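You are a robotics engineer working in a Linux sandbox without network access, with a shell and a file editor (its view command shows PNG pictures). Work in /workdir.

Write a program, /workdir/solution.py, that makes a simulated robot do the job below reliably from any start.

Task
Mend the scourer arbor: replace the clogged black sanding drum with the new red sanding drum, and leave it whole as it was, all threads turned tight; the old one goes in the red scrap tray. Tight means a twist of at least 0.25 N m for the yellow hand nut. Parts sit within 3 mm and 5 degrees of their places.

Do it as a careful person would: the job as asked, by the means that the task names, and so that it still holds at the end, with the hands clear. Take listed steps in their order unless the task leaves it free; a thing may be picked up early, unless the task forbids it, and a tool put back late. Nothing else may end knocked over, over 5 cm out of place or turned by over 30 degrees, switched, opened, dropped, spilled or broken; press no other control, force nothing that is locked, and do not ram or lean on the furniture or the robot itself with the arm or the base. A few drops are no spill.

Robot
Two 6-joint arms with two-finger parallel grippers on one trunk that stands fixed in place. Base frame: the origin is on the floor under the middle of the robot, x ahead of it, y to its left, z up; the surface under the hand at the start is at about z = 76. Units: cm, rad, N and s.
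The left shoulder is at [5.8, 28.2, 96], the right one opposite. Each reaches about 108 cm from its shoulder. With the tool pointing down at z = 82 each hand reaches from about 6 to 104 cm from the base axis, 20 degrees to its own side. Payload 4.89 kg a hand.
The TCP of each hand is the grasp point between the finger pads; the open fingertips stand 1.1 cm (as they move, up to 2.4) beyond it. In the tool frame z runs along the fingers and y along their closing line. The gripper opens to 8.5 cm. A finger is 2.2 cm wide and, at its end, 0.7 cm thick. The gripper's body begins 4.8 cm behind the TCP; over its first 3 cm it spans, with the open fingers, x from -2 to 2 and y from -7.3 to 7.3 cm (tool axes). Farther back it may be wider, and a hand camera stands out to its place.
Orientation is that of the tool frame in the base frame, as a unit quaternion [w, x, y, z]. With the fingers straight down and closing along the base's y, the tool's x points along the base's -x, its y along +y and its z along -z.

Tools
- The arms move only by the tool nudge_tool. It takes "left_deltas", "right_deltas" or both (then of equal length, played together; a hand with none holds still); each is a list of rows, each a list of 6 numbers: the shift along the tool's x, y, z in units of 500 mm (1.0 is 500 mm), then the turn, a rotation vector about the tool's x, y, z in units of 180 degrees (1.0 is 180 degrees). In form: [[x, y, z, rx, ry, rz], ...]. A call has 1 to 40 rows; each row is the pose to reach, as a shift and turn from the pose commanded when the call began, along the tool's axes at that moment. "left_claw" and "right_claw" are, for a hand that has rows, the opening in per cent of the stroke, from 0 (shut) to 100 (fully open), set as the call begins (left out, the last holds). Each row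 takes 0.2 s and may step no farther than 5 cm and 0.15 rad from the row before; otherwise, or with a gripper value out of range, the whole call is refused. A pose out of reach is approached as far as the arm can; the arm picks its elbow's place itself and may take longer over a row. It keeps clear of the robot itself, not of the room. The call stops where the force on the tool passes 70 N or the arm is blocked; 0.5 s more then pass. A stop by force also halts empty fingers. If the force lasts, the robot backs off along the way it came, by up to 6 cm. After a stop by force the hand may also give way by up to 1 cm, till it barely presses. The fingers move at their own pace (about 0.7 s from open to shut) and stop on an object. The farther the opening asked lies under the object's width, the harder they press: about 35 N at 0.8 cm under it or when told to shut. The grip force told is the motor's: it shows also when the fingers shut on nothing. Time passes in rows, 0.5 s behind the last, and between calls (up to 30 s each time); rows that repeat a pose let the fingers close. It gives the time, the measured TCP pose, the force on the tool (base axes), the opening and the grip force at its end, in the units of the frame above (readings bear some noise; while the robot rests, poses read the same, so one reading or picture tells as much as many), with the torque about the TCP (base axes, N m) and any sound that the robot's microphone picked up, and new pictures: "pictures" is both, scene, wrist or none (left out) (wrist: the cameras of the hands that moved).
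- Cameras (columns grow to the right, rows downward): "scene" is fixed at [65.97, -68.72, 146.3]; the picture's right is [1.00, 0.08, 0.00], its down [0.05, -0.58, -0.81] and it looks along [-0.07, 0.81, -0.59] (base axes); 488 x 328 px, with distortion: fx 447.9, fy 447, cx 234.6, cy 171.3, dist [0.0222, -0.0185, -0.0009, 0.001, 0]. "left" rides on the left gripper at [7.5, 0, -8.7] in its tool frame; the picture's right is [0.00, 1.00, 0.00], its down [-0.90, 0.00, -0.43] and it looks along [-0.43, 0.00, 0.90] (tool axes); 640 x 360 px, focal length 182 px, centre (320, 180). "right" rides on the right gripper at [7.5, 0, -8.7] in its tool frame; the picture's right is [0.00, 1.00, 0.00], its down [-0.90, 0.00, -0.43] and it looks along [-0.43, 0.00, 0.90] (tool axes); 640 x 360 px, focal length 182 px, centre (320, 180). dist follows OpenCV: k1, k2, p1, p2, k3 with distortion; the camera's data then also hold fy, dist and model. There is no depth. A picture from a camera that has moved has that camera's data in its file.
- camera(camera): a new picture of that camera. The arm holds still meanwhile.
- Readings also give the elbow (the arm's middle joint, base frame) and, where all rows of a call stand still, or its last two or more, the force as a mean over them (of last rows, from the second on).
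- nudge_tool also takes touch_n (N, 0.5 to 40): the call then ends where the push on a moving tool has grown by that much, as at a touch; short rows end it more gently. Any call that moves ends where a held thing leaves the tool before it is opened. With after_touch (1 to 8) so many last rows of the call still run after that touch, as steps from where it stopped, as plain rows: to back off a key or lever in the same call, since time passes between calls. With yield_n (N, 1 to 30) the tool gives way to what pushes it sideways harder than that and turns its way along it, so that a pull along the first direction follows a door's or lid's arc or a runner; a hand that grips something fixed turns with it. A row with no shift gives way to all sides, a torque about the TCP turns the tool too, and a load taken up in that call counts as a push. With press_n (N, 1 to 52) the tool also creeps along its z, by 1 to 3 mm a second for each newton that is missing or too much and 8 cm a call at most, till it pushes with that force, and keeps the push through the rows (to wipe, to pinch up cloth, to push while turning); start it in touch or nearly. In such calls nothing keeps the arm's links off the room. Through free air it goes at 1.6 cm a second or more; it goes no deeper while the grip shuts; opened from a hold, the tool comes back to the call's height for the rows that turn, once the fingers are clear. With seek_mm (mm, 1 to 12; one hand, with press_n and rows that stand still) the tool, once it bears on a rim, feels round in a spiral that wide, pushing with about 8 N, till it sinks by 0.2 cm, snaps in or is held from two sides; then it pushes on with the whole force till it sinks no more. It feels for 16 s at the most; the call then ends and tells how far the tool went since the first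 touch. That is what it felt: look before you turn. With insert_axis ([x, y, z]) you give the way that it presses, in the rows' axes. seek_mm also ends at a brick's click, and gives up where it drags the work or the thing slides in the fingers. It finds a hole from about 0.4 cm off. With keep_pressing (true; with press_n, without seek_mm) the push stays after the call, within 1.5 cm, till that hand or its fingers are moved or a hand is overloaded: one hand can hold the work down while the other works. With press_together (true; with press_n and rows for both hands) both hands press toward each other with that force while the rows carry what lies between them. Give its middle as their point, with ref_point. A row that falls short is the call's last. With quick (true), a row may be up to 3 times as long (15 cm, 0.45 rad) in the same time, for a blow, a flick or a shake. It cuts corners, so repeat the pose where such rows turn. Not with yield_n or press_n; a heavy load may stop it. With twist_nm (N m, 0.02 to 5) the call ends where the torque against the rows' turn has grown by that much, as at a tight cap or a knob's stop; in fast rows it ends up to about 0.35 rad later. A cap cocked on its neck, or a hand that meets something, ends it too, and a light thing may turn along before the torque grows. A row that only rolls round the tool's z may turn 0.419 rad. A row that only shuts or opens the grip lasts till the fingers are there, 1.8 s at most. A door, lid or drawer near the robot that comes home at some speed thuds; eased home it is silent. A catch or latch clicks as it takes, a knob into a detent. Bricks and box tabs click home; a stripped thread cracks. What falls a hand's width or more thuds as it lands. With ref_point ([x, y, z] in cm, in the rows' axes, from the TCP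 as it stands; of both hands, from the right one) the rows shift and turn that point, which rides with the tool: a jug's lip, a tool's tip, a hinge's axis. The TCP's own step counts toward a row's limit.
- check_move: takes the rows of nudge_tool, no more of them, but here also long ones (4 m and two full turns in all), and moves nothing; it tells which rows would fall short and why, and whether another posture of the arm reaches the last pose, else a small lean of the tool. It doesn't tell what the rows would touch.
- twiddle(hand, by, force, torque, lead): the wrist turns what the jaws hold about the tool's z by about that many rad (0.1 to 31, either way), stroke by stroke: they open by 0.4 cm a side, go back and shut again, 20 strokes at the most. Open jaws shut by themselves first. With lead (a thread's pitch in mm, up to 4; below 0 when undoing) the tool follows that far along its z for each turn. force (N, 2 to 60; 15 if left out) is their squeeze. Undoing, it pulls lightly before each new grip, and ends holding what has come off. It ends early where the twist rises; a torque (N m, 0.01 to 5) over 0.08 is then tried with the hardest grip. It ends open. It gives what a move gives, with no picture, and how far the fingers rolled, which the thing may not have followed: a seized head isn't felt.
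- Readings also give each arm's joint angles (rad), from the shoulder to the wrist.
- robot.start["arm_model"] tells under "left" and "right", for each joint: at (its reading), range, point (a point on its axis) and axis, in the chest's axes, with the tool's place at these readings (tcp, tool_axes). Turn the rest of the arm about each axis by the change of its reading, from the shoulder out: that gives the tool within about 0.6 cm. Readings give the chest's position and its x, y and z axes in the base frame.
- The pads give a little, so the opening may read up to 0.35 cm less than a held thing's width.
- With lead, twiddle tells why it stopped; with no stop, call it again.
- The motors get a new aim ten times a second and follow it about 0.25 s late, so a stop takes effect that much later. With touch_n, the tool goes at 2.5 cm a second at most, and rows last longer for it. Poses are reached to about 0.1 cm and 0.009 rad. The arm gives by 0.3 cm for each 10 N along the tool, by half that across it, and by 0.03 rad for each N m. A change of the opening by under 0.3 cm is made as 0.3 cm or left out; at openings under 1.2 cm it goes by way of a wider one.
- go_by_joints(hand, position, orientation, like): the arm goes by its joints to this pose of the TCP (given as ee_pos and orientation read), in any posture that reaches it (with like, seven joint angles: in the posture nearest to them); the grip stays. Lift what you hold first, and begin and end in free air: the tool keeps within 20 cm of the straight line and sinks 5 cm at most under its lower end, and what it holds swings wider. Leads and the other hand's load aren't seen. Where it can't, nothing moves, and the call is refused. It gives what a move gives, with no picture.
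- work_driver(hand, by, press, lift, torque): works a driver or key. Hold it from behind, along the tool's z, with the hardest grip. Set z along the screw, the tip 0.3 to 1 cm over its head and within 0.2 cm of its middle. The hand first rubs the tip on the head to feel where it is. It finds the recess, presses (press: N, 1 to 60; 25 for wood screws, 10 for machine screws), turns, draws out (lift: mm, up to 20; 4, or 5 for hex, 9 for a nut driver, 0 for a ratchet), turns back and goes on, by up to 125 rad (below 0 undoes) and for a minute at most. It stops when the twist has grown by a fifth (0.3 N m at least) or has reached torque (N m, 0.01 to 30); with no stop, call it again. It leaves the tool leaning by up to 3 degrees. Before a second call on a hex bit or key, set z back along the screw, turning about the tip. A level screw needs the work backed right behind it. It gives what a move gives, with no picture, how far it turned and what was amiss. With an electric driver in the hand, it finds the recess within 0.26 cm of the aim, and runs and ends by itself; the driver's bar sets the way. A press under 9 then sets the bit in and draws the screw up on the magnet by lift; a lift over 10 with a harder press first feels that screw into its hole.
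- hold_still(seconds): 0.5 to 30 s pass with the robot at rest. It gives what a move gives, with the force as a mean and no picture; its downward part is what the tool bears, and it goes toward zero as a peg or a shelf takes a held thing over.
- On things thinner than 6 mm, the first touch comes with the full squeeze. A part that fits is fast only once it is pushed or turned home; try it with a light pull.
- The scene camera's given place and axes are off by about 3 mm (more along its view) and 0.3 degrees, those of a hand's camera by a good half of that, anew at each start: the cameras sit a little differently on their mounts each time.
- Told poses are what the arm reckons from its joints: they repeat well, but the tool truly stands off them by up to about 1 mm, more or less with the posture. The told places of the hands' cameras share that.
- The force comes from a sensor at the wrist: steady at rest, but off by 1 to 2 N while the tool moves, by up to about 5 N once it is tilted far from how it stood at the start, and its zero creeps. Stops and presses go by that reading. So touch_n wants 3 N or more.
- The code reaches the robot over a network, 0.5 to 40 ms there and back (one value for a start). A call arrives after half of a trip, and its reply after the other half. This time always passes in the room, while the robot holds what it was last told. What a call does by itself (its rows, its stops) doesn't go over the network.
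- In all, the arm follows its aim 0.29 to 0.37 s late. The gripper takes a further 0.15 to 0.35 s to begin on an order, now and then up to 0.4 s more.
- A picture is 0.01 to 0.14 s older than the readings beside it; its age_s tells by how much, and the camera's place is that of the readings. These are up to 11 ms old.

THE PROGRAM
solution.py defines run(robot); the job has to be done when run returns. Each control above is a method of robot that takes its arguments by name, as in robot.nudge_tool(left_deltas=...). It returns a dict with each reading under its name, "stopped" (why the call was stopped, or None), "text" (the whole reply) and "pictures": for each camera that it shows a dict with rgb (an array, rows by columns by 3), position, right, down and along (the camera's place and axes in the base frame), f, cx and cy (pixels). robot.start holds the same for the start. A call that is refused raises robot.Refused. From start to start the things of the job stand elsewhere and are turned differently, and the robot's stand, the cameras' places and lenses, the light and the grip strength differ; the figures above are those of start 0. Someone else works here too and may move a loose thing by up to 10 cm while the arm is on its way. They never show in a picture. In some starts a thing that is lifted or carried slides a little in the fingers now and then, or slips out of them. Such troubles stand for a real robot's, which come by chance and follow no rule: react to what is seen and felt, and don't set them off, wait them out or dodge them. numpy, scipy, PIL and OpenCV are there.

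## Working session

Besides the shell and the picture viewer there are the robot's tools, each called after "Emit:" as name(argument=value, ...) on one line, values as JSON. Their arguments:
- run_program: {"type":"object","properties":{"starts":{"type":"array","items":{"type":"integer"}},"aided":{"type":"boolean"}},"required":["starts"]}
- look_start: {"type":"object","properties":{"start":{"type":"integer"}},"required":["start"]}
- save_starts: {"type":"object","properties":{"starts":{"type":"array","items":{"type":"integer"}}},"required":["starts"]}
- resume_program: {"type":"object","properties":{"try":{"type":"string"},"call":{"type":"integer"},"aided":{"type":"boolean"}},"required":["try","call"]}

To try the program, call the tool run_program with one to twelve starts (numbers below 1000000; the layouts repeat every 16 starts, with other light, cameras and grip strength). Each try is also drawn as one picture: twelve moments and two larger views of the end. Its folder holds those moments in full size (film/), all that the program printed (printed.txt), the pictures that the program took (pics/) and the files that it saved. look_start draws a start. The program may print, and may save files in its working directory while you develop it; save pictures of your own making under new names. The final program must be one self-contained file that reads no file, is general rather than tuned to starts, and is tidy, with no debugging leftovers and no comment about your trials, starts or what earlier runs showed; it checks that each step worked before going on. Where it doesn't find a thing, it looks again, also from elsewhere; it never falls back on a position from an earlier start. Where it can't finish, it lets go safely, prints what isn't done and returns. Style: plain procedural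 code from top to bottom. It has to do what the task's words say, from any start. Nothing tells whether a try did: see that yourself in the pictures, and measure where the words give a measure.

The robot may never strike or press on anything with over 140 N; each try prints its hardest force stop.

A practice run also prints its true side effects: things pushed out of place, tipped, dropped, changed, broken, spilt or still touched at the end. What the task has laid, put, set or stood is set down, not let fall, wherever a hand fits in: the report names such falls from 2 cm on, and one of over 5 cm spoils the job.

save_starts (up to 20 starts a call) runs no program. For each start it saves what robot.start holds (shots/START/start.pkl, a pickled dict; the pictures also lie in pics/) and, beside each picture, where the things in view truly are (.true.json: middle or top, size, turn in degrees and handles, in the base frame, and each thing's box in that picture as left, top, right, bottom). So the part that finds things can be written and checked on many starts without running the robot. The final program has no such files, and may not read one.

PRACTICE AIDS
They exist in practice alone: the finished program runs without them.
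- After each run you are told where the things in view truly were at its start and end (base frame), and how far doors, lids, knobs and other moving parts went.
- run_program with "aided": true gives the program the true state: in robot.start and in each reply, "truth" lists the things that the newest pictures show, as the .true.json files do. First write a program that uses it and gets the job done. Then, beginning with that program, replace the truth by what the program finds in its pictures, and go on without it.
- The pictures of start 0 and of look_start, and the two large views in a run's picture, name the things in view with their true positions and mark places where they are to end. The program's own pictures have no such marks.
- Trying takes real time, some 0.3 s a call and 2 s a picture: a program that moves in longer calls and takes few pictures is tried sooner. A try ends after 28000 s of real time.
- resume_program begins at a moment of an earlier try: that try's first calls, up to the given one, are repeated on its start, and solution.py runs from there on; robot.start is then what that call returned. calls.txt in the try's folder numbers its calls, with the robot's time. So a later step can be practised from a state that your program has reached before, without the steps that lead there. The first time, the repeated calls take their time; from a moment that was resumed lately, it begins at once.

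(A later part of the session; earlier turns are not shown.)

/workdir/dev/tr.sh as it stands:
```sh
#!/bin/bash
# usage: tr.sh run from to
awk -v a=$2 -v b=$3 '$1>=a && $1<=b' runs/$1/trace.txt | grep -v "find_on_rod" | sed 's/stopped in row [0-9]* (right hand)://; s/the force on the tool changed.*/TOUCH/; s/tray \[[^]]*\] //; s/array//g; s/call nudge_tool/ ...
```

Emit:
run_program(starts=[72,73,74,75,76,77,78,79,80,81,82,83])

```text
start 72: the program ran to its end; ended at 1030 s after 336 calls; force stops 0; side effects: none; picture: runs/028_start72/film.png
truly, at the start (base frame, cm): new red sanding drum middle [60.2, -5.8, 77.5], turned -180.0 degrees; arbor spacer middle [66.0, 4.0, 83.2], turned -90.0 degrees; blue sanding drum middle [66.0, 4.0, 85.0], turned -90.0 degrees; felt bob middle [66.0, 4.0, 88.4], turned -90.0 degrees; arbor flange middle [66.0, 4.0, 89.9], turned -90.0 degrees; yellow hand nut middle [66.0, 4.0, 91.3], turned -90.0 degrees; clogged black sanding drum middle [66.0, 4.0, 81.1], turned -90.0 degrees; red scrap tray top [56.0, 29.0, 76.4], turned -90.0 degrees; red scrap tray middle [56.0, 29.0, 77.5], turned -90.0 degrees; low carton front flap middle [86.2, -21.0, 81.9], turned to -60.0 degrees (shut 0.0, open 150.0)
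truly, at the end (base frame, cm): new red sanding drum middle [66.0, 4.0, 81.1], turned 173.0 degrees; arbor spacer middle [66.0, 4.0, 83.2], turned -90.0 degrees; blue sanding drum middle [66.0, 4.0, 85.0], turned -89.0 degrees; felt bob middle [66.0, 4.0, 88.4], turned -90.0 degrees; arbor flange middle [66.0, 4.0, 89.9], turned -86.0 degrees; yellow hand nut middle [66.0, 4.0, 91.3], turned -69.0 degrees; clogged black sanding drum middle [56.0, 29.3, 77.9], turned -90.0 degrees; red scrap tray top [56.0, 29.0, 76.4], turned -90.0 degrees; low carton left flap middle [96.5, -6.5, 91.4], turned to 110.0 degrees (shut 0.0, open 150.0); low carton front flap middle [86.2, -21.0, 81.9], turned to -60.0 degrees (shut 0.0, open 150.0); arbor leaflet middle [93.1, 15.3, 89.3], turned -47.0 degrees
truly, parts that move: low carton front flap turns from 0 (shut) to 150 (open) degrees: -60 at the start, -60 to -60 on the way, -60 at the end; low carton left flap turns from 0 (shut) to 150 (open) degrees: 110 at the start, 110 to 110 on the way, 110 at the end; low carton right flap turns from 0 (shut) to 150 (open) degrees: 176 at the start, 176 to 176 on the way, 176 at the end; low carton back flap turns from 0 (shut) to 150 (open) degrees: 125 at the start, 125 to 125 on the way, 125 at the end
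Done: the arbor is whole, its nut bears 0.38 N m, and the old drum is in the tray.

start 73: the program ran to its end; ended at 1045 s after 348 calls; force stops 0; side effects: none; picture: runs/028_start73/film.png
truly, at the start (base frame, cm): new red sanding drum middle [66.0, -17.2, 77.5], turned 111.0 degrees; blue sanding drum middle [61.0, -1.0, 85.0], turned -90.0 degrees; felt bob middle [61.0, -1.0, 88.4], turned -90.0 degrees; arbor flange middle [61.0, -1.0, 89.9], turned -90.0 degrees; yellow hand nut middle [61.0, -1.0, 91.3], turned -90.0 degrees; clogged black sanding drum middle [61.0, -1.0, 81.1], turned -90.0 degrees; red scrap tray top [51.0, 24.0, 76.4], turned -90.0 degrees; low carton front flap middle [81.2, -26.0, 81.9], turned to -60.0 degrees (shut 0.0, open 150.0); red scrap tray middle [51.0, 24.0, 77.5], turned -90.0 degrees; tipped sole middle [54.7, -64.2, 86.7], turned -34.0 degrees; low carton left flap middle [91.5, -11.5, 91.4], turned to 110.0 degrees (shut 0.0, open 150.0)
truly, at the end (base frame, cm): new red sanding drum middle [61.0, -1.0, 81.1], turned 108.0 degrees; blue sanding drum middle [61.0, -1.0, 85.0], turned -95.0 degrees; felt bob middle [61.0, -1.0, 88.4], turned -91.0 degrees; arbor flange middle [61.0, -1.0, 89.9], turned -90.0 degrees; yellow hand nut middle [61.0, -1.0, 91.3], turned -65.0 degrees; clogged black sanding drum middle [51.9, 23.8, 77.9], turned -93.0 degrees; red scrap tray top [51.4, 23.9, 76.4], turned -89.0 degrees; low carton left flap middle [91.5, -11.5, 91.4], turned to 110.0 degrees (shut 0.0, open 150.0); low carton front flap middle [81.2, -26.0, 81.9], turned to -60.0 degrees (shut 0.0, open 150.0)
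truly, parts that move: low carton front flap turns from 0 (shut) to 150 (open) degrees: -60 at the start, -60 to -60 on the way, -60 at the end; low carton left flap turns from 0 (shut) to 150 (open) degrees: 110 at the start, 110 to 110 on the way, 110 at the end; low carton right flap turns from 0 (shut) to 150 (open) degrees: 176 at the start, 176 to 176 on the way, 176 at the end; low carton back flap turns from 0 (shut) to 150 (open) degrees: 125 at the start, 125 to 125 on the way, 125 at the end
The flange: it slipped out of the fingers. Looking again.
Done: the arbor is whole, its nut bears 0.56 N m, and the old drum is in the tray.

start 74: the program ran to its end; ended at 1065 s after 371 calls; force stops 0; side effects: none; picture: runs/028_start74/film.png
truly, at the start (base frame, cm): new red sanding drum middle [60.8, -23.7, 77.5], turned -155.0 degrees; blue sanding drum middle [66.0, -1.0, 85.0], turned -90.0 degrees; felt bob middle [66.0, -1.0, 88.4], turned -90.0 degrees; arbor flange middle [66.0, -1.0, 89.9], turned -90.0 degrees; yellow hand nut middle [66.0, -1.0, 91.3], turned -90.0 degrees; clogged black sanding drum middle [66.0, -1.0, 81.1], turned -90.0 degrees; red scrap tray top [56.0, 24.0, 76.4], turned -90.0 degrees; red scrap tray middle [56.0, 24.0, 77.5], turned -90.0 degrees
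truly, at the end (base frame, cm): new red sanding drum middle [66.0, -1.0, 81.1], turned -155.0 degrees; blue sanding drum middle [66.0, -1.0, 85.0], turned -87.0 degrees; felt bob middle [66.0, -1.0, 88.4], turned -89.0 degrees; arbor flange middle [66.0, -1.0, 89.9], turned -89.0 degrees; yellow hand nut middle [66.0, -1.0, 91.3], turned -57.0 degrees; clogged black sanding drum middle [56.3, 24.1, 77.9], turned -91.0 degrees; red scrap tray top [56.1, 24.0, 76.4], turned -90.0 degrees; low carton left flap middle [96.5, -11.5, 91.4], turned to 110.0 degrees (shut 0.0, open 150.0); low carton front flap middle [86.2, -26.0, 81.9], turned to -60.0 degrees (shut 0.0, open 150.0); arbor leaflet middle [92.9, 11.5, 89.3], turned -46.0 degrees
truly, parts that move: low carton left flap turns from 0 (shut) to 150 (open) degrees: 110 at the start, 110 to 110 on the way, 110 at the end; low carton front flap turns from 0 (shut) to 150 (open) degrees: -60 at the start, -60 to -60 on the way, -60 at the end; low carton right flap turns from 0 (shut) to 150 (open) degrees: 176 at the start, 176 to 176 on the way, 176 at the end; low carton back flap turns from 0 (shut) to 150 (open) degrees: 125 at the start, 125 to 125 on the way, 125 at the end
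The blue drum: it is not where it was seen. Looking again.
Done: the arbor is whole, its nut bears 0.34 N m, and the old drum is in the tray.

start 75: the program ran to its end; ended at 1041 s after 363 calls; force stops 0; side effects: none; picture: runs/028_start75/film.png
truly, at the start (base frame, cm): new red sanding drum middle [46.0, -23.6, 77.5], turned 18.0 degrees; blue sanding drum middle [56.0, -1.0, 85.0], turned -90.0 degrees; felt bob middle [56.0, -1.0, 88.4], turned -90.0 degrees; arbor flange middle [56.0, -1.0, 89.9], turned -90.0 degrees; yellow hand nut middle [56.0, -1.0, 91.3], turned -90.0 degrees; clogged black sanding drum middle [56.0, -1.0, 81.1], turned -90.0 degrees; red scrap tray top [46.0, 24.0, 76.4], turned -90.0 degrees; red scrap tray middle [46.0, 24.0, 77.5], turned -90.0 degrees
truly, at the end (base frame, cm): new red sanding drum middle [56.0, -1.0, 81.1], turned 4.0 degrees; blue sanding drum middle [56.0, -1.0, 85.0], turned -89.0 degrees; felt bob middle [56.0, -1.0, 88.4], turned -90.0 degrees; arbor flange middle [56.0, -1.0, 89.9], turned -91.0 degrees; yellow hand nut middle [56.0, -1.0, 91.3], turned -64.0 degrees; clogged black sanding drum middle [45.7, 24.3, 77.9], turned -90.0 degrees; red scrap tray top [45.9, 24.0, 76.4], turned -90.0 degrees; low carton left flap middle [86.5, -11.5, 91.4], turned to 110.0 degrees (shut 0.0, open 150.0); low carton front flap middle [76.2, -26.0, 81.9], turned to -60.0 degrees (shut 0.0, open 150.0)
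truly, parts that move: low carton left flap turns from 0 (shut) to 150 (open) degrees: 110 at the start, 110 to 110 on the way, 110 at the end; low carton front flap turns from 0 (shut) to 150 (open) degrees: -60 at the start, -60 to -60 on the way, -60 at the end; low carton right flap turns from 0 (shut) to 150 (open) degrees: 176 at the start, 176 to 176 on the way, 176 at the end; low carton back flap turns from 0 (shut) to 150 (open) degrees: 125 at the start, 125 to 125 on the way, 125 at the end
The new drum: it is not where it was seen. Looking again.
Done: the arbor is whole, its nut bears 0.58 N m, and the old drum is in the tray.

start 76: the program ran to its end; ended at 1249 s after 479 calls; force stops 0; side effects: none; picture: runs/028_start76/film.png
truly, at the start (base frame, cm): new red sanding drum middle [65.8, -25.3, 77.5], turned 100.0 degrees; blue sanding drum middle [71.0, 4.0, 85.0], turned -90.0 degrees; felt bob middle [71.0, 4.0, 88.4], turned -90.0 degrees; arbor flange middle [71.0, 4.0, 89.9], turned -90.0 degrees; yellow hand nut middle [71.0, 4.0, 91.3], turned -90.0 degrees; clogged black sanding drum middle [71.0, 4.0, 81.1], turned -90.0 degrees; red scrap tray top [61.0, 29.0, 76.4], turned -90.0 degrees
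truly, at the end (base frame, cm): new red sanding drum middle [71.0, 4.0, 81.1], turned 105.0 degrees; blue sanding drum middle [71.0, 4.0, 85.0], turned -133.0 degrees; felt bob middle [71.0, 4.0, 88.4], turned -94.0 degrees; arbor flange middle [71.0, 4.0, 89.9], turned -90.0 degrees; yellow hand nut middle [71.0, 4.0, 91.3], turned -56.0 degrees; clogged black sanding drum middle [60.8, 29.1, 77.9], turned -90.0 degrees; red scrap tray top [61.0, 29.0, 76.4], turned -90.0 degrees; low carton left flap middle [101.5, -6.5, 91.4], turned to 110.0 degrees (shut 0.0, open 150.0); low carton front flap middle [91.2, -21.0, 81.9], turned to -60.0 degrees (shut 0.0, open 150.0)
truly, parts that move: low carton front flap turns from 0 (shut) to 150 (open) degrees: -60 at the start, -60 to -60 on the way, -60 at the end; low carton left flap turns from 0 (shut) to 150 (open) degrees: 110 at the start, 110 to 110 on the way, 110 at the end; low carton right flap turns from 0 (shut) to 150 (open) degrees: 176 at the start, 176 to 176 on the way, 176 at the end; low carton back flap turns from 0 (shut) to 150 (open) degrees: 125 at the start, 125 to 125 on the way, 125 at the end
The blue drum: it slipped out of the fingers. Looking again.
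Done: the arbor is whole, its nut bears 0.37 N m, and the old drum is in the tray.

start 77: the program ran to its end; ended at 1079 s after 365 calls; force stops 0; side effects: none; picture: runs/028_start77/film.png
truly, at the start (base frame, cm): new red sanding drum middle [62.7, -26.1, 77.5], turned -79.0 degrees; blue sanding drum middle [56.0, -1.0, 85.0], turned -90.0 degrees; felt bob middle [56.0, -1.0, 88.4], turned -90.0 degrees; arbor flange middle [56.0, -1.0, 89.9], turned -90.0 degrees; yellow hand nut middle [56.0, -1.0, 91.3], turned -90.0 degrees; clogged black sanding drum middle [56.0, -1.0, 81.1], turned -90.0 degrees; red scrap tray top [46.0, 24.0, 76.4], turned -90.0 degrees; red scrap tray middle [46.0, 24.0, 77.5], turned -90.0 degrees; low carton front flap middle [76.2, -26.0, 81.9], turned to -60.0 degrees (shut 0.0, open 150.0); arbor leaflet middle [85.8, 12.3, 89.3], turned -63.0 degrees
truly, at the end (base frame, cm): new red sanding drum middle [56.0, -1.0, 81.1], turned -79.0 degrees; blue sanding drum middle [56.0, -1.0, 85.0], turned -93.0 degrees; felt bob middle [56.0, -1.0, 88.4], turned -90.0 degrees; arbor flange middle [56.0, -1.0, 89.9], turned -90.0 degrees; yellow hand nut middle [56.0, -1.0, 91.3], turned -65.0 degrees; clogged black sanding drum middle [45.5, 24.5, 77.9], turned -90.0 degrees; red scrap tray top [45.8, 24.0, 76.4], turned -90.0 degrees; low carton left flap middle [86.5, -11.5, 91.4], turned to 110.0 degrees (shut 0.0, open 150.0); low carton front flap middle [76.2, -26.0, 81.9], turned to -60.0 degrees (shut 0.0, open 150.0)
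truly, parts that move: low carton front flap turns from 0 (shut) to 150 (open) degrees: -60 at the start, -60 to -60 on the way, -60 at the end; low carton left flap turns from 0 (shut) to 150 (open) degrees: 110 at the start, 110 to 110 on the way, 110 at the end; low carton right flap turns from 0 (shut) to 150 (open) degrees: 176 at the start, 176 to 176 on the way, 176 at the end; low carton back flap turns from 0 (shut) to 150 (open) degrees: 125 at the start, 125 to 125 on the way, 125 at the end
The new drum: it is not where it was seen. Looking again.
Done: the arbor is whole, its nut bears 0.54 N m, and the old drum is in the tray.

start 78: the program ran to its end; ended at 1119 s after 374 calls; force stops 0; side effects: none; picture: runs/028_start78/film.png
truly, at the start (base frame, cm): new red sanding drum middle [44.3, -17.0, 77.5], turned 145.0 degrees; arbor spacer middle [46.0, -1.0, 83.2], turned -90.0 degrees; blue sanding drum middle [46.0, -1.0, 85.0], turned -90.0 degrees; arbor spacer middle [46.0, -1.0, 86.8], turned -90.0 degrees; felt bob middle [46.0, -1.0, 88.4], turned -90.0 degrees; arbor flange middle [46.0, -1.0, 89.9], turned -90.0 degrees; yellow hand nut middle [46.0, -1.0, 91.3], turned -90.0 degrees; clogged black sanding drum middle [46.0, -1.0, 81.1], turned -90.0 degrees; red scrap tray top [36.0, 24.0, 76.4], turned -90.0 degrees; low carton front flap middle [66.2, -26.0, 81.9], turned to -60.0 degrees (shut 0.0, open 150.0); low carton left flap middle [76.5, -11.5, 91.4], turned to 110.0 degrees (shut 0.0, open 150.0); low carton middle [76.5, -26.0, 80.7], turned -90.0 degrees; low carton right flap middle [76.5, -44.5, 86.2], turned to 176.0 degrees (shut 0.0, open 150.0); red scrap tray middle [36.0, 24.0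, 77.5], turned -90.0 degrees; arbor leaflet middle [74.7, 11.2, 89.3], turned -55.0 degrees; low carton back flap middle [92.0, -26.0, 89.4], turned to 125.0 degrees (shut 0.0, open 150.0)
truly, at the end (base frame, cm): new red sanding drum middle [46.0, -1.0, 81.1], turned 141.0 degrees; arbor spacer middle [46.0, -1.0, 83.2], turned -90.0 degrees; blue sanding drum middle [46.0, -1.0, 85.0], turned -105.0 degrees; arbor spacer middle [46.0, -1.0, 86.8], turned -91.0 degrees; felt bob middle [46.0, -1.0, 88.4], turned -84.0 degrees; arbor flange middle [46.0, -1.0, 89.9], turned -99.0 degrees; yellow hand nut middle [46.0, -1.0, 91.3], turned -42.0 degrees; clogged black sanding drum middle [35.9, 24.3, 77.9], turned -89.0 degrees; red scrap tray top [36.0, 24.0, 76.4], turned -90.0 degrees; low carton left flap middle [76.5, -11.5, 91.4], turned to 110.0 degrees (shut 0.0, open 150.0); low carton front flap middle [66.2, -26.0, 81.9], turned to -60.0 degrees (shut 0.0, open 150.0)
truly, parts that move: low carton front flap turns from 0 (shut) to 150 (open) degrees: -60 at the start, -60 to -60 on the way, -60 at the end; low carton left flap turns from 0 (shut) to 150 (open) degrees: 110 at the start, 110 to 110 on the way, 110 at the end; low carton right flap turns from 0 (shut) to 150 (open) degrees: 176 at the start, 176 to 176 on the way, 176 at the end; low carton back flap turns from 0 (shut) to 150 (open) degrees: 125 at the start, 125 to 125 on the way, 125 at the end
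The flange: it slipped out of the fingers. Looking again.
The felt bob: it is not where it was seen. Looking again.
Done: the arbor is whole, its nut bears 0.59 N m, and the old drum is in the tray.

start 79: the program ran to its end; ended at 1008 s after 340 calls; force stops 0; side effects: none; picture: runs/028_start79/film.png
truly, at the start (base frame, cm): new red sanding drum middle [50.0, -13.5, 77.5], turned 140.0 degrees; blue sanding drum middle [61.0, -1.0, 85.0], turned -90.0 degrees; felt bob middle [61.0, -1.0, 88.4], turned -90.0 degrees; arbor flange middle [61.0, -1.0, 89.9], turned -90.0 degrees; yellow hand nut middle [61.0, -1.0, 91.3], turned -90.0 degrees; clogged black sanding drum middle [61.0, -1.0, 81.1], turned -90.0 degrees; red scrap tray top [51.0, 24.0, 76.4], turned -90.0 degrees; red scrap tray middle [51.0, 24.0, 77.5], turned -90.0 degrees; low carton front flap middle [81.2, -26.0, 81.9], turned to -60.0 degrees (shut 0.0, open 150.0)
truly, at the end (base frame, cm): new red sanding drum middle [61.0, -1.0, 81.1], turned 139.0 degrees; blue sanding drum middle [61.0, -1.0, 85.0], turned -91.0 degrees; felt bob middle [61.0, -1.0, 88.4], turned -90.0 degrees; arbor flange middle [61.0, -1.0, 89.9], turned -86.0 degrees; yellow hand nut middle [61.0, -1.0, 91.3], turned -64.0 degrees; clogged black sanding drum middle [51.4, 24.2, 77.9], turned -91.0 degrees; red scrap tray top [51.1, 24.0, 76.4], turned -90.0 degrees; low carton left flap middle [91.5, -11.5, 91.4], turned to 110.0 degrees (shut 0.0, open 150.0); low carton front flap middle [81.2, -26.0, 81.9], turned to -60.0 degrees (shut 0.0, open 150.0)
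truly, parts that move: low carton front flap turns from 0 (shut) to 150 (open) degrees: -60 at the start, -60 to -60 on the way, -60 at the end; low carton left flap turns from 0 (shut) to 150 (open) degrees: 110 at the start, 110 to 110 on the way, 110 at the end; low carton right flap turns from 0 (shut) to 150 (open) degrees: 176 at the start, 176 to 176 on the way, 176 at the end; low carton back flap turns from 0 (shut) to 150 (open) degrees: 125 at the start, 125 to 125 on the way, 125 at the end
The flange: it is not where it was seen. Looking again.
Done: the arbor is whole, its nut bears 0.40 N m, and the old drum is in the tray.

start 80: the program ran to its end; ended at 1030 s after 346 calls; force stops 0; side effects: none; picture: runs/028_start80/film.png
truly, at the start (base frame, cm): new red sanding drum middle [57.1, -12.9, 77.5], turned 39.0 degrees; arbor spacer middle [61.0, -1.0, 83.2], turned -90.0 degrees; blue sanding drum middle [61.0, -1.0, 85.0], turned -90.0 degrees; felt bob middle [61.0, -1.0, 88.4], turned -90.0 degrees; arbor flange middle [61.0, -1.0, 89.9], turned -90.0 degrees; yellow hand nut middle [61.0, -1.0, 91.3], turned -90.0 degrees; clogged black sanding drum middle [61.0, -1.0, 81.1], turned -90.0 degrees; red scrap tray top [51.0, 24.0, 76.4], turned -90.0 degrees; red scrap tray middle [51.0, 24.0, 77.5], turned -90.0 degrees; low carton front flap middle [81.2, -26.0, 81.9], turned to -60.0 degrees (shut 0.0, open 150.0); low carton left flap middle [91.5, -11.5, 91.4], turned to 110.0 degrees (shut 0.0, open 150.0)
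truly, at the end (base frame, cm): new red sanding drum middle [61.0, -1.0, 81.1], turned 53.0 degrees; arbor spacer middle [61.0, -1.0, 83.2], turned -90.0 degrees; blue sanding drum middle [61.0, -1.0, 85.0], turned -91.0 degrees; felt bob middle [61.0, -1.0, 88.4], turned -86.0 degrees; arbor flange middle [61.0, -1.0, 89.9], turned -91.0 degrees; yellow hand nut middle [61.0, -1.0, 91.3], turned -41.0 degrees; clogged black sanding drum middle [51.1, 24.5, 77.9], turned -90.0 degrees; red scrap tray top [51.0, 24.0, 76.4], turned -90.0 degrees; low carton left flap middle [91.5, -11.5, 91.4], turned to 110.0 degrees (shut 0.0, open 150.0); low carton front flap middle [81.2, -26.0, 81.9], turned to -60.0 degrees (shut 0.0, open 150.0)
truly, parts that move: low carton front flap turns from 0 (shut) to 150 (open) degrees: -60 at the start, -60 to -60 on the way, -60 at the end; low carton left flap turns from 0 (shut) to 150 (open) degrees: 110 at the start, 110 to 110 on the way, 110 at the end; low carton right flap turns from 0 (shut) to 150 (open) degrees: 176 at the start, 176 to 176 on the way, 176 at the end; low carton back flap turns from 0 (shut) to 150 (open) degrees: 125 at the start, 125 to 125 on the way, 125 at the end
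Done: the arbor is whole, its nut bears 0.34 N m, and the old drum is in the tray.

start 81: the program ran to its end; ended at 1074 s after 363 calls; force stops 0; side effects: none; picture: runs/028_start81/film.png
truly, at the start (base frame, cm): new red sanding drum middle [64.6, -15.4, 77.5], turned 142.0 degrees; arbor spacer middle [76.0, 4.0, 83.2], turned -90.0 degrees; blue sanding drum middle [76.0, 4.0, 85.0], turned -90.0 degrees; felt bob middle [76.0, 4.0, 88.4], turned -90.0 degrees; arbor flange middle [76.0, 4.0, 89.9], turned -90.0 degrees; yellow hand nut middle [76.0, 4.0, 91.3], turned -90.0 degrees; clogged black sanding drum middle [76.0, 4.0, 81.1], turned -90.0 degrees; red scrap tray top [66.0, 29.0, 76.4], turned -90.0 degrees
truly, at the end (base frame, cm): new red sanding drum middle [76.0, 4.0, 81.1], turned 135.0 degrees; arbor spacer middle [76.0, 4.0, 83.2], turned -88.0 degrees; blue sanding drum middle [76.0, 4.0, 85.0], turned 170.0 degrees; felt bob middle [76.0, 4.0, 88.4], turned -90.0 degrees; arbor flange middle [76.0, 4.0, 89.9], turned -90.0 degrees; yellow hand nut middle [76.0, 4.0, 91.3], turned -64.0 degrees; clogged black sanding drum middle [65.8, 29.3, 77.9], turned -90.0 degrees; red scrap tray top [65.9, 29.0, 76.4], turned -90.0 degrees; low carton left flap middle [106.5, -6.5, 91.4], turned to 110.0 degrees (shut 0.0, open 150.0); low carton front flap middle [96.2, -21.0, 81.9], turned to -60.0 degrees (shut 0.0, open 150.0)
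truly, parts that move: low carton left flap turns from 0 (shut) to 150 (open) degrees: 110 at the start, 110 to 110 on the way, 110 at the end; low carton front flap turns from 0 (shut) to 150 (open) degrees: -60 at the start, -60 to -60 on the way, -60 at the end; low carton right flap turns from 0 (shut) to 150 (open) degrees: 176 at the start, 176 to 176 on the way, 176 at the end; low carton back flap turns from 0 (shut) to 150 (open) degrees: 125 at the start, 125 to 125 on the way, 125 at the end
Done: the arbor is whole, its nut bears 0.53 N m, and the old drum is in the tray.

start 82: the program ran to its end; ended at 1023 s after 340 calls; force stops 0; side effects: none; picture: runs/028_start82/film.png
truly, at the start (base frame, cm): new red sanding drum middle [72.1, -14.5, 77.5], turned -123.0 degrees; arbor spacer middle [66.0, -1.0, 83.2], turned -90.0 degrees; blue sanding drum middle [66.0, -1.0, 85.0], turned -90.0 degrees; felt bob middle [66.0, -1.0, 88.4], turned -90.0 degrees; arbor flange middle [66.0, -1.0, 89.9], turned -90.0 degrees; yellow hand nut middle [66.0, -1.0, 91.3], turned -90.0 degrees; clogged black sanding drum middle [66.0, -1.0, 81.1], turned -90.0 degrees; red scrap tray top [56.0, 24.0, 76.4], turned -90.0 degrees; red scrap tray middle [56.0, 24.0, 77.5], turned -90.0 degrees
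truly, at the end (base frame, cm): new red sanding drum middle [66.0, -1.0, 81.1], turned -129.0 degrees; arbor spacer middle [66.0, -1.0, 83.2], turned -91.0 degrees; blue sanding drum middle [66.0, -1.0, 85.0], turned -90.0 degrees; felt bob middle [66.0, -1.0, 88.4], turned -91.0 degrees; arbor flange middle [66.0, -1.0, 89.9], turned -90.0 degrees; yellow hand nut middle [66.0, -1.0, 91.3], turned -63.0 degrees; clogged black sanding drum middle [56.1, 24.3, 77.9], turned -90.0 degrees; red scrap tray top [56.0, 24.0, 76.4], turned -90.0 degrees; low carton left flap middle [96.5, -11.5, 91.4], turned to 110.0 degrees (shut 0.0, open 150.0); low carton front flap middle [86.2, -26.0, 81.9], turned to -60.0 degrees (shut 0.0, open 150.0)
truly, parts that move: low carton left flap turns from 0 (shut) to 150 (open) degrees: 110 at the start, 110 to 110 on the way, 110 at the end; low carton front flap turns from 0 (shut) to 150 (open) degrees: -60 at the start, -60 to -60 on the way, -60 at the end; low carton right flap turns from 0 (shut) to 150 (open) degrees: 176 at the start, 176 to 176 on the way, 176 at the end; low carton back flap turns from 0 (shut) to 150 (open) degrees: 125 at the start, 125 to 125 on the way, 125 at the end
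Done: the arbor is whole, its nut bears 0.38 N m, and the old drum is in the tray.

start 83: the program ran to its end; ended at 1064 s after 346 calls; force stops 0; side effects: none; picture: runs/028_start83/film.png
truly, at the start (base frame, cm): new red sanding drum middle [61.6, -23.6, 77.5], turned -95.0 degrees; blue sanding drum middle [56.0, -1.0, 85.0], turned -90.0 degrees; felt bob middle [56.0, -1.0, 88.4], turned -90.0 degrees; arbor flange middle [56.0, -1.0, 89.9], turned -90.0 degrees; yellow hand nut middle [56.0, -1.0, 91.3], turned -90.0 degrees; clogged black sanding drum middle [56.0, -1.0, 81.1], turned -90.0 degrees; red scrap tray top [46.0, 24.0, 76.4], turned -90.0 degrees; red scrap tray middle [46.0, 24.0, 77.5], turned -90.0 degrees; low carton front flap middle [76.2, -26.0, 81.9], turned to -60.0 degrees (shut 0.0, open 150.0); low carton left flap middle [86.5, -11.5, 91.4], turned to 110.0 degrees (shut 0.0, open 150.0); arbor leaflet middle [84.4, 12.7, 89.3], turned -51.0 degrees
truly, at the end (base frame, cm): new red sanding drum middle [56.0, -1.0, 81.1], turned -111.0 degrees; blue sanding drum middle [56.0, -1.0, 85.0], turned -93.0 degrees; felt bob middle [56.0, -1.0, 88.4], turned -91.0 degrees; arbor flange middle [56.0, -1.0, 89.9], turned -90.0 degrees; yellow hand nut middle [56.0, -1.0, 91.3], turned -64.0 degrees; clogged black sanding drum middle [46.2, 24.2, 77.9], turned -90.0 degrees; red scrap tray top [46.1, 24.0, 76.4], turned -90.0 degrees; low carton left flap middle [86.5, -11.5, 91.4], turned to 110.0 degrees (shut 0.0, open 150.0); low carton front flap middle [76.2, -26.0, 81.9], turned to -60.0 degrees (shut 0.0, open 150.0)
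truly, parts that move: low carton front flap turns from 0 (shut) to 150 (open) degrees: -60 at the start, -60 to -60 on the way, -60 at the end; low carton left flap turns from 0 (shut) to 150 (open) degrees: 110 at the start, 110 to 110 on the way, 110 at the end; low carton right flap turns from 0 (shut) to 150 (open) degrees: 176 at the start, 176 to 176 on the way, 176 at the end; low carton back flap turns from 0 (shut) to 150 (open) degrees: 125 at the start, 125 to 125 on the way, 125 at the end
Done: the arbor is whole, its nut bears 0.51 N m, and the old drum is in the tray.
```

```bash
cd /workdir && cmp <(cat dev/main.py dev/tail.py) solution.py && echo same; grep -n "let_go" runs/028_start76/trace.txt; t=$(grep "let_go" runs/028_start76/trace.txt | head -1 | awk '{print $1}'); dev/tr.sh 028_start76 $((t-25)) $((t+260)) 170 | grep -v "look\|fit_part\|feel_down\|find_askew" | sed 's/F \[.*Tz [-0-9.]*//' | head -90
```

```text
same
138:   398 == let_go ()
 373 ['right_claw'] [-3.99 -9.97 31.99]  w 8.48 g 0.1 
 373 survey upper spacer rod None {'new drum': (-5.0, -29.2), 'nut': (-1.8, -15.0), 'flange': (-10.1, -9.9), 'felt bob': (-11.2, 9.5), 'upper spacer': (-0.1, 10.7)} 
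 374 survey blue drum rod [0. 0. 7.75] {'new drum': (-5.0, -29.2), 'nut': (-1.8, -15.0), 'flange': (-10.1, -10.2), 'felt bob': (-11.2, 9.5), 'upper spacer': (-0.1, 10.7)}
 374 == take_off (blue drum)
 374 == grip_on_rod (blue drum)
 380 ['right_claw'] [-0.05 -0.84 20.84]  w 7.0 g 0.0 
 388 ['right_claw'] [ 0.12 -0.86 10.42]  w 5.0 g 12.0 
 388 == lift_off_rod ()
 393 parking_spot (blue drum {45.0}) -> ([-14. -1. 0.] -90.00)
 393 == set_down ([-14. -1. 0.] (-90.00 45.00) 1.60 0.90)
 396 [] [-13.97 -1.9 19.05]  w 4.52 g 0.1 the held thing left the tool; the commanded pose is now the measured one ['heard: thud'] 
 398 == let_go ()
 407 ['right_claw'] [ -4.05 -10.02 32.05]  w 8.52 g 0.0 
 417 survey blue drum rod None {'new drum': (-5.0, -29.2), 'nut': (-1.8, -15.0), 'flange': (-9.8, -9.9), 'felt bob': (-11.5, 9.9), 'upper spacer': (-0.1, 10.7), 'blue dru
 417 == take_off (blue drum)
 417 == gather (blue drum)
 426 ['right_claw'] [-16.58 -8.77 7.93]  w 7.45 g 0.0 
 432 ['touch_n'] [-16.52 -8.78 1.58]  w 7.45 g 0.0 TOUCH
 436 ['right_claw'] [-16.51 -8.77 2.37]  w 4.73 g 4.0 
 439 parking_spot (blue drum {0.0, 45.0}) -> ([-10. -20. 0.] -90.00)
 439 == set_down ([-10. -20. 0.] (-90.00 0.00) 1.60 0.90)
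 441 grip True off-nominal [-0.19 0.07 -0.03] at [-10.16 -19.82 4.51] 
 446 ['touch_n'] [-10.04 -19.92 2.62]  w 4.73 g 4.5 TOUCH
 448 ['right_claw'] [-10.05 -19.92 2.62]  w 6.68 g 0.0 
 455 ['right_claw'] [ -3.94 -10.08 32.03]  w 8.52 g 0.1 
 455 survey blue drum rod None {'new drum': (-5.0, -29.2), 'nut': (-1.8, -15.0), 'flange': (-10.1, -10.2), 'felt bob': (-11.2, 9.5), 'upper spacer': (-0.1, 10.7), 'blue d
 456 survey lower spacer rod [0. 0. 6.3] {'new drum': (-5.0, -29.2), 'nut': (-1.8, -15.0), 'flange': (-10.1, -10.2), 'felt bob': (-11.2, 9.5), 'upper spacer': (-0.1, 10.7
 456 == take_off (lower spacer)
 456 == grip_on_rod (lower spacer)
 462 ['right_claw'] [-0.02 -0.92 20.91]  w 5.24 g 0.0 
 471 ['right_claw'] [ 0.12 -0.95 9.36]  w 3.2 g 26.8 
 471 == lift_off_rod ()
 477 parking_spot (lower spacer {45.0}) -> ([-14. -1. 0.] -90.00)
 477 == set_down ([-14. -1. 0.] (-90.00 45.00) 1.60 0.90)
 480 grip True off-nominal [-0.1 0.11 -0.09] at [-14.08 -0.86 4.49] 
 486 ['touch_n'] [-13.97 -1.91 2.74]  w 3.2 g 26.9 TOUCH
 488 ['right_claw'] [-13.98 -1.9 2.74]  w 4.79 g 0.0 
 496 ['right_claw'] [-4.07 -9.91 32.01]  w 8.48 g 0.2 
 496 survey lower spacer rod None {'new drum': (-5.0, -29.2), 'nut': (-1.8, -15.0), 'flange': (-10.1, -10.2), 'felt bob': (-11.2, 9.5), 'upper spacer': (-0.1, 10.7), 'blu
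 497 survey old drum rod [0. 0. 3.5] {'new drum': (-5.0, -29.2), 'nut': (-1.8, -15.0), 'flange': (-10.1, -10.2), 'felt bob': (-11.2, 9.5), 'upper spacer': (-0.1, 10.7), '
 497 == take_off (old drum)
 497 == grip_on_rod (old drum)
 502 ['right_claw'] [-0.06 -0.69 20.78]  w 7.6 g 0.0 
 512 ['right_claw'] [ 0.1 -0.71 6.13]  w 5.56 g 27.4 
 512 == lift_off_rod ()
 520 == scrap ()
 522 == set_down ([-10. 25.12 0.4 ] (-90.00 45.00) 0.80 1.20)
 524 grip True off-nominal [-0.13 -0.01 -0.04] at [-10.1 25.02 4.83] 
 530 ['touch_n'] [-10. 24.39 2.94]  w 5.56 g 26.4 TOUCH
 532 ['right_claw'] [-10. 24.39 2.95]  w 6.44 g 0.0 
 540 ['right_claw'] [-4.09 -9.95 32. ]  w 8.52 g 0.1 
 540 survey old drum rod None {'new drum': (-5.0, -29.2), 'nut': (-1.8, -15.0), 'flange': (-10.1, -9.9), 'felt bob': (-11.2, 9.5), 'upper spacer': (-0.1, 10.7), 'blue dru
 541 survey new drum rod None {'new drum': (-5.0, -29.2), 'nut': (-1.8, -15.0), 'flange': (-10.1, -10.2), 'felt bob': (-11.2, 9.5), 'upper spacer': (-0.1, 10.7), 'blue dr
 541 == put_on (new drum)
 541 == take_off (new drum)
 541 == gather (new drum)
 549 ['right_claw'] [ -5.24 -29.48 7.77]  w 8.04 g 0.0 
 556 ['touch_n'] [ -5.17 -29.49 1.36]  w 8.04 g 0.1 TOUCH
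 559 ['right_claw'] [ -5.2 -29.45 2.3 ]  w 5.36 g 5.4 
 562 parking_spot (new drum {0.0, 45.0}) -> ([ 4. -22. 0.] -90.00)
 562 == set_down ([ 4. -22. 0.] (-90.00 0.00) 1.60 0.90)
 564 grip True off-nominal [-0.08 0.19 -0.04] at [ 3.96 -21.92 4.49] 
 570 ['touch_n'] [ 4.13 -22.08 2.28]  w 5.36 g 4.7 TOUCH
 572 ['right_claw'] [ 4.13 -22.08 2.28]  w 7.21 g 0.1 
 579 ['right_claw'] [-3.96 -9.96 32. ]  w 8.48 g 0.1 
 579 survey new drum rod None {'nut': (-1.8, -15.0), 'flange': (-10.1, -10.2), 'felt bob': (-11.2, 9.5), 'upper spacer': (-0.1, 10.7), 'blue drum': (-10.2, -19.9), 'lower
 579 == put_on (new drum)
 579 == hover_over (new drum (-90.00 45.00))
 585 ['right_claw'] [ 3.87 -22.53 6.95]  w 7.6 g 0.0 
 585 == pick (new drum [ 3.99 -21.91 0. ] (-90.00 45.00))
 591 ['right_claw'] [ 4.07 -22.6 2.47]  w 5.32 g 5.6 
 593 grip True off-nominal [-0.1 0. 0.02] at [ 3.92 -21.83 1.49] 
 593 == aim_at_rod (new drum)
 597 grip True off-nominal [-0.13 0.08 0.02] at [-0.12 0.03 18.93] 
 598 grip True off-nominal [-0.13 0.07 0.02] at [-0.07 -0.06 16.97] 
 599 grip True off-nominal [-0.13 0.08 0.02] at [ 0.04 -0.01 17.03] 
 601 grip True off-nominal [-0.11 0.09 0.02] at [-0.04 -0.04 17.01] 
 601 == thread_on (new drum)
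 606 ['touch_n'] [ 0.14 -0.67 16.38]  w 5.47 g 8.8 TOUCH
 619 ['press_n', 'seek_mm', 'insert_axis'] [ 0.11 -0.64 10.77]  w 5.47 g 8.7 
 620 ['touch_n'] [ 0.11 -0.67 10.14]  w 5.47 g 9.1 TOUCH
 639 ['press_n', 'seek_mm', 'insert_axis'] [ 0.2 -0.26 5.78]  w 5.41 g 7.0 it sank and bears again, or is held from two sides; the commanded
 640 ['touch_n'] [ 0.19 -0.26 5.79]  w 5.41 g 7.4 TOUCH
 642 ['right_claw'] [ 0.19 -0.26 5.79]  w 7.24 g 0.0 
 649 ['right_claw'] [-4.08 -9.99 32. ]  w 8.52 g 0.1 
 649 survey new drum rod [0. 0. 3.7] {'nut': (-1.8, -15.0), 'flange': (-10.1, -10.2), 'felt bob': (-11.2, 9.5), 'upper spacer': (-0.1, 10.7), 'blue drum': (-10.2, -19.9),
 650 survey lower spacer rod None {'nut': (-1.8, -15.0), 'flange': (-10.1, -10.2), 'felt bob': (-11.2, 9.5), 'upper spacer': (-0.1, 10.7), 'blue drum': (-10.2, -19.9), 'l
 650 == put_on (lower spacer)
 650 == hover_over (lower spacer (-90.00 45.00))
 657 ['right_claw'] [-14. -1.76 7.15]  w 5.24 g 0.0 
```

View /workdir/runs/028_start76/film.png

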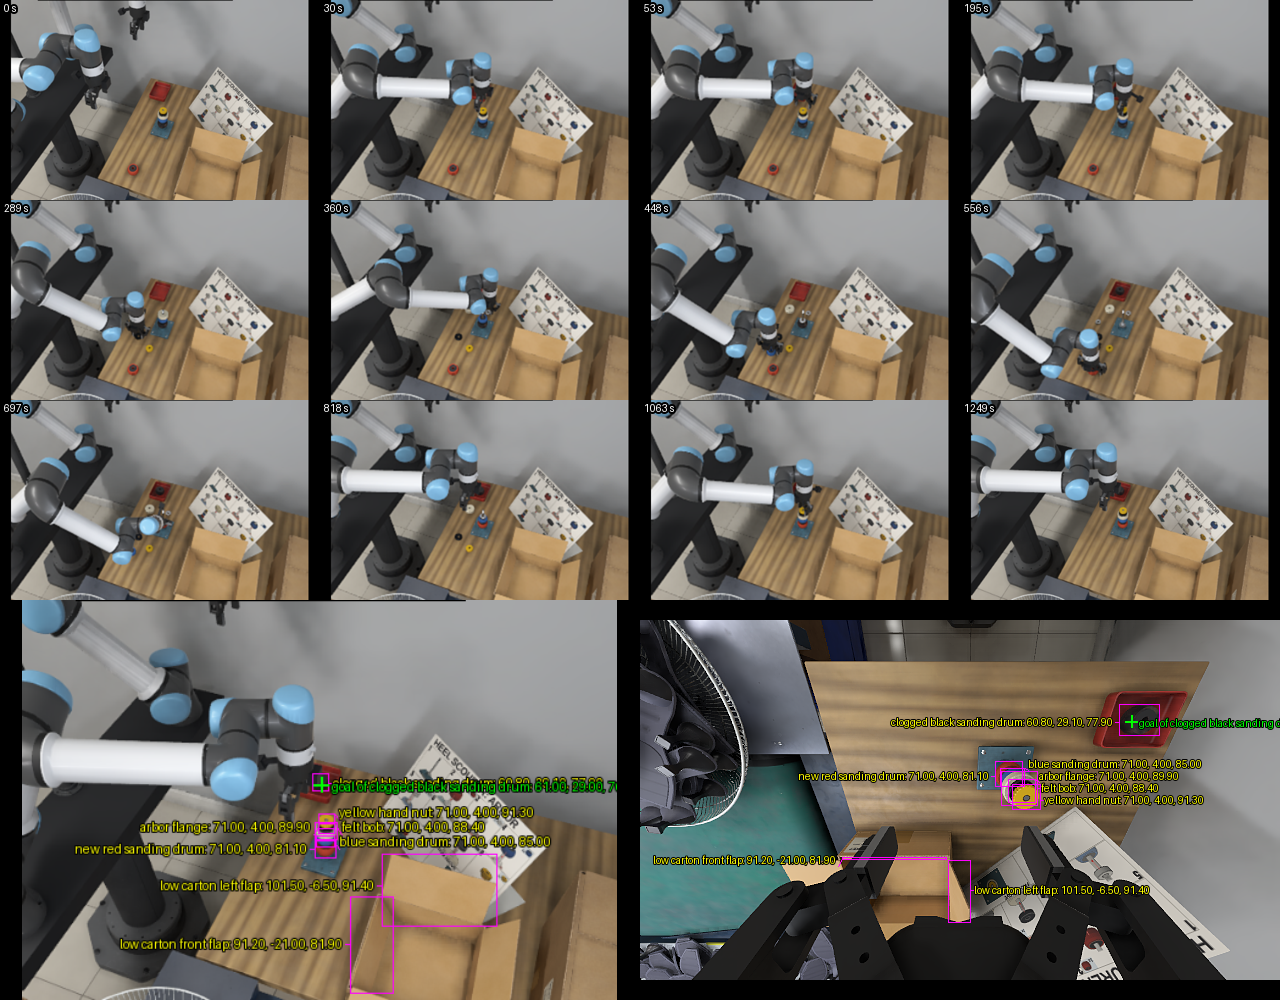

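```bash
cd /workdir && python - <<'EOF'
import ast,re,collections
src=open('dev/main.py').read(); t=ast.parse(src)
loads=collections.Counter(n.id for n in ast.walk(t) if isinstance(n,ast.Name) and isinstance(n.ctx,ast.Load))
top=[n.name for n in t.body if isinstance(n,(ast.FunctionDef,ast.ClassDef))]+[x.id for n in t.body if isinstance(n,ast.Assign) for tg in n.targets for x in ast.walk(tg) if isinstance(x,ast.Name)]
print('unused top',[n for n in top if not loads[n]])
for f in [n for n in ast.walk(t) if isinstance(n,ast.FunctionDef)]:
    st={n.id for n in ast.walk(f) if isinstance(n,ast.Name) and isinstance(n.ctx,ast.Store)}|{a.arg for a in f.args.args}
    ld={n.id for n in ast.walk(f) if isinstance(n,ast.Name) and isinstance(n.ctx,ast.Load)}
    if st-ld-{'_'}: print(f.name,'unused',st-ld-{'_'})
print(sorted(collections.Counter(re.findall(r'now\["([a-z ]+)"\]',src)).items()))
print(len(src.split('\n')), [i+1 for i,l in enumerate(src.split('\n')) if len(l)>120])
EOF
grep -n "#" dev/main.py | grep -v "^[0-9]*:# ---" ; for r in runs/028_start*; do echo -n "$r $(grep -c "call nudge_tool \[\]" $r/trace.txt) $(grep -c '== tighten' $r/trace.txt); "; done; sed -n 160,275p dev/main.py
```

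```text
unused top ['run']
[('arbor', 40), ('askew', 2), ('beyond', 7), ('fitted', 2), ('held', 14), ('inland', 3), ('level', 4), ('mount', 2), ('offset', 6), ('on rod', 10), ('overview', 2), ('places', 15), ('plate', 2), ('reply', 11), ('robot', 3), ('rod', 5), ('scrapped', 2), ('shunned', 3), ('tray', 11), ('tray yaw', 2), ('tried', 8), ('twist', 3), ('wood', 2)]
1061 []
18:ARM_BASE = np.array([6.0, -42.0, 96.0])  # where the axes of the arm's first two joints cross
19:FOLDED, REACH = 20.0, 80.0  # the wrist's first joint moves freely between these distances from it
21:WOOD = np.array([0.17, -0.29, 4.7])  # log red/green, log blue/green and log brightness
22:ROD = 16.3  # height of the rod's end and of the tight nut's top
23:THREAD_START = 15.3  # height of the nut's foot where its thread begins to bite
24:SEATED = 0.9  # a part seen less than this over its seat is taken to rest on it
31:# A posture is the hand's yaw and tilt. The low parts are held aslant, so the rod passes the palm.
34:LEAN = -25.0  # this tilt keeps the wrist off the arbor when a part lies at its foot
35:QUARTER_TURN = (-35.0, 55.0)  # between these tilts the hand can swing close to the bench
37:# seat: height of the foot on the arbor. rims: radii of the edges on the top face. bands: radii
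38:# and colours on the top face. low: height of the fingertips over the foot. squeeze: how far the
39:# jaws are set under the width; little for soft parts, whose hole would close up.
51:    "nut's hub": dict(NUT, rims=(1.1, 0.55)),  # it shows only when the nut lies upside down
61:KNOB = 1.25  # thickness of the nut's knurled part, above its hub
65:PARKING_RING = 15.0  # parts wait about this far from the arbor, which leaves room around its plate
66:UNSEEN_HEIGHT = 12.0  # assumed for whatever stands beyond the part of the bench that was seen
67:FINGER_ROW = 203  # the fingers show below this row of the hand camera's picture
68:HELD_ROW, PALM_ROW = 172, 280  # and a held drum and the palm below these
456:    scores -= 0.3 * (now["beyond"][cells_of(places)] > 0) * (outline * ground < 0.9)  # print can look like a part
624:    clear = np.maximum.accumulate(bench[::-1], axis=0)[::-1]  # the bench in view, and the air before it
696:            now["level"] = 5.0 * round(read_posture()[1] / 5)  # the hand's tilt at which the part lies flat
712:    # Seen from the side, a slide down the fingers shows as a shift; from above, only in the part's size.
778:    # Near unseen things, which may overhang, the hand feels its way in from afar and leaves along its fingers.
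831:        # The knob's middle is held near the corner of the pads that comes closest to the bench.
979:        # One that fell into the tray is taken up and set down properly, if the fingers can get at it.
runs/028_start72 3 1; runs/028_start73 2 1; runs/028_start74 7 1; runs/028_start75 2 1; runs/028_start76 46 2; runs/028_start77 0 1; runs/028_start78 1 1; runs/028_start79 0 1; runs/028_start80 7 1; runs/028_start81 4 1; runs/028_start82 0 1; runs/028_start83 1 1;     start, axes = pose("left")
    way = axes.T @ (np.array([30.0, 40.0, BENCH + 46]) - start)
    count = int(np.linalg.norm(way) / 3.5) + 1
    call("nudge_tool", left_deltas=[[*(way * k / count / 50), 0, 0, 0] for k in range(1, count + 1)])


# ---------------------------------------------------------------- keeping clear of things

def hand_points(tcp, posture, opening):
    """Points that fill slices through the fingers, the palm, the camera and the wrist."""
    half = opening / 2
    slices = [(fingertip(opening), -1.1, 1.1, half + 0.7), (-1.5, -1.3, 1.3, half + 1.8),
              (-4.8, -2, 2, half + 3.1), (-8, -2, 2, half + 3.1), (-8, -5.6, 9.7, 3.8),
              (-12, -5.6, 9.7, 3.8), (-17, -5, 5, 5), (-23, -5, 5, 5)]
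    return tcp + np.array([(x, y, z) for z, back, front, side in slices
                           for x in np.linspace(back, front, int(front - back) // 2 + 2)
                           for y in np.linspace(-side, side, 7)]) @ tool_axes(posture).T


def cells_of(places):
    """Where places lie in the maps of the bench."""
    return tuple(np.clip(np.round(places - now["arbor"])[..., :2].astype(int) + 60, 0, 120).T)


def from_plate(places):
    """How far places lie outside the outline of the arbor's plate; below zero on it."""
    axes, sides = now["plate"]
    return (np.abs((places - now["arbor"])[..., :2] @ axes) - sides / 2).max(axis=-1)


def intrusions(points, margin, but=None):
    """How deep points lie under the tops of known things near them, and of unseen ones."""
    known = np.where(from_plate(points) < margin, PLATE_HEIGHT, -np.inf)
    discs = [(now["arbor"], 2.8, ROD)]
    discs += [(place, PARTS[name]["width"] / 2, PARTS[name]["height"])
              for name, place in now["places"].items() if name != but]
    if now["tray"] is not None and but != "tray":
        discs.append((now["tray"], TRAY_RADIUS - margin, TRAY_HEIGHT))
    for centre, radius, height in discs:
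        near = distance(points, centre) < radius + margin
        known[near] = np.maximum(known[near], height)
    unseen = np.where(now["beyond"][cells_of(points)] > 0, UNSEEN_HEIGHT, -np.inf)
    return now["arbor"][2] + np.array([known, unseen]) - points[:, 2]


def wrist_joints(tcp, posture):
    """Points along the wrist, from its last joint to its first; it stands out toward the robot and to the right."""
    fingers = tool_axes(posture)[:, 2]
    last = tcp - 24.2 * fingers
    x, y, _ = last - ARM_BASE
    bearing = np.arctan2(y, x) - np.arcsin(min(13.4 / np.hypot(x, y), 1))
    right = np.array([np.sin(bearing), -np.cos(bearing), 0])
    back = np.cross(fingers, right)
    middle = last + 10 * back / np.linalg.norm(back)
    return np.vstack([np.linspace(last, middle, 4), np.linspace(middle, middle + 12.7 * right, 4)])


def stretch(tcp, posture):
    """How far a pose lies outside the arm's easy reach."""
    span = np.linalg.norm(wrist_joints(tcp, posture)[-1] - ARM_BASE)
    return max(span - REACH, FOLDED - span, 0)


def within_reach(tcp, posture):
    """A place of the TCP, drawn back toward the robot if the arm's reach demands it."""
    return tcp - (1.5 * stretch(tcp, posture), 0, 0)


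def wrist_shortfall(tcp, posture):
    """How much too low the wrist would be."""
    joints = wrist_joints(tcp, posture)
    tops = np.clip(now["beyond"][cells_of(joints)], TRAY_HEIGHT, UNSEEN_HEIGHT)
    tops[distance(joints, now["arbor"]) < WRIST_RADIUS + 2] = ROD
    return (now["arbor"][2] + tops + WRIST_RADIUS - joints[:, 2]).max()


def travel(target, posture):
    """Goes up as far as is needed to clear everything on the way, across, and down."""
    start, begin = pose()[0], read_posture()
    opening = now["reply"]["right_gripper_width"]
    level = now["arbor"][2] + HOVER + 2
    for share in np.linspace(0, 1, 25):
        tcp, between = np.r_[start[:2] + share * (target - start)[:2], level], begin + share * (posture - begin)
        depth = intrusions(hand_points(tcp, between, opening), 2.0).max()
        level += max(0, 2.7 + depth, 1 + wrist_shortfall(tcp, between))
    stops = [(np.r_[start[:2], level], begin)] if level > start[2] + 0.3 else []
    if level > target[2] + 0.3:
        stops.append((np.r_[target[:2], level], posture))
    follow(stops + [(target, posture)], 3.0 if now["held"] else 3.5)


def grip_offset(name, tilt):
    """Where the foot of a well held part is, from the TCP, in the tool's axes."""
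    part = PARTS[name]
    tip = np.array([-1.1 * tilt / 45, 0.0, fingertip(part["width"])])
    height = part["low"] + (1.1 - abs(tip[0])) * np.sin(np.radians(abs(tilt)))
    return tip - tool_axes((0, tilt)).T @ UP * height


def grip_point(name, place, posture):
    return place - tool_axes(posture) @ grip_offset(name, posture[1])


def crowding(name, place, posture, but=None):
    """Zero where the arm reaches a part at this place and the open hand has room around it."""
    tcp = grip_point(name, place, posture)
    points = hand_points(tcp, posture, PARTS[name]["width"] + 2)
    known, unseen = np.maximum(intrusions(points, 0.8, but or name) + 0.5, 0)
    return (known.sum() + np.sum(now["beyond"][cells_of(points[unseen > 0])] ** 2) / 50
            + 100 * max(stretch(tcp + UP * height, posture) for height in (0, ROD + 3))
            + 1000 * (wrist_shortfall(tcp, posture) > 0))


def postures_at(place, tilt):
    """The postures of one tilt that the wrist can take at a place, those first that turn a carried part least."""
    bearing = np.degrees(np.arctan2(place[1] - SHOULDER[1], place[0] - SHOULDER[0]))
```

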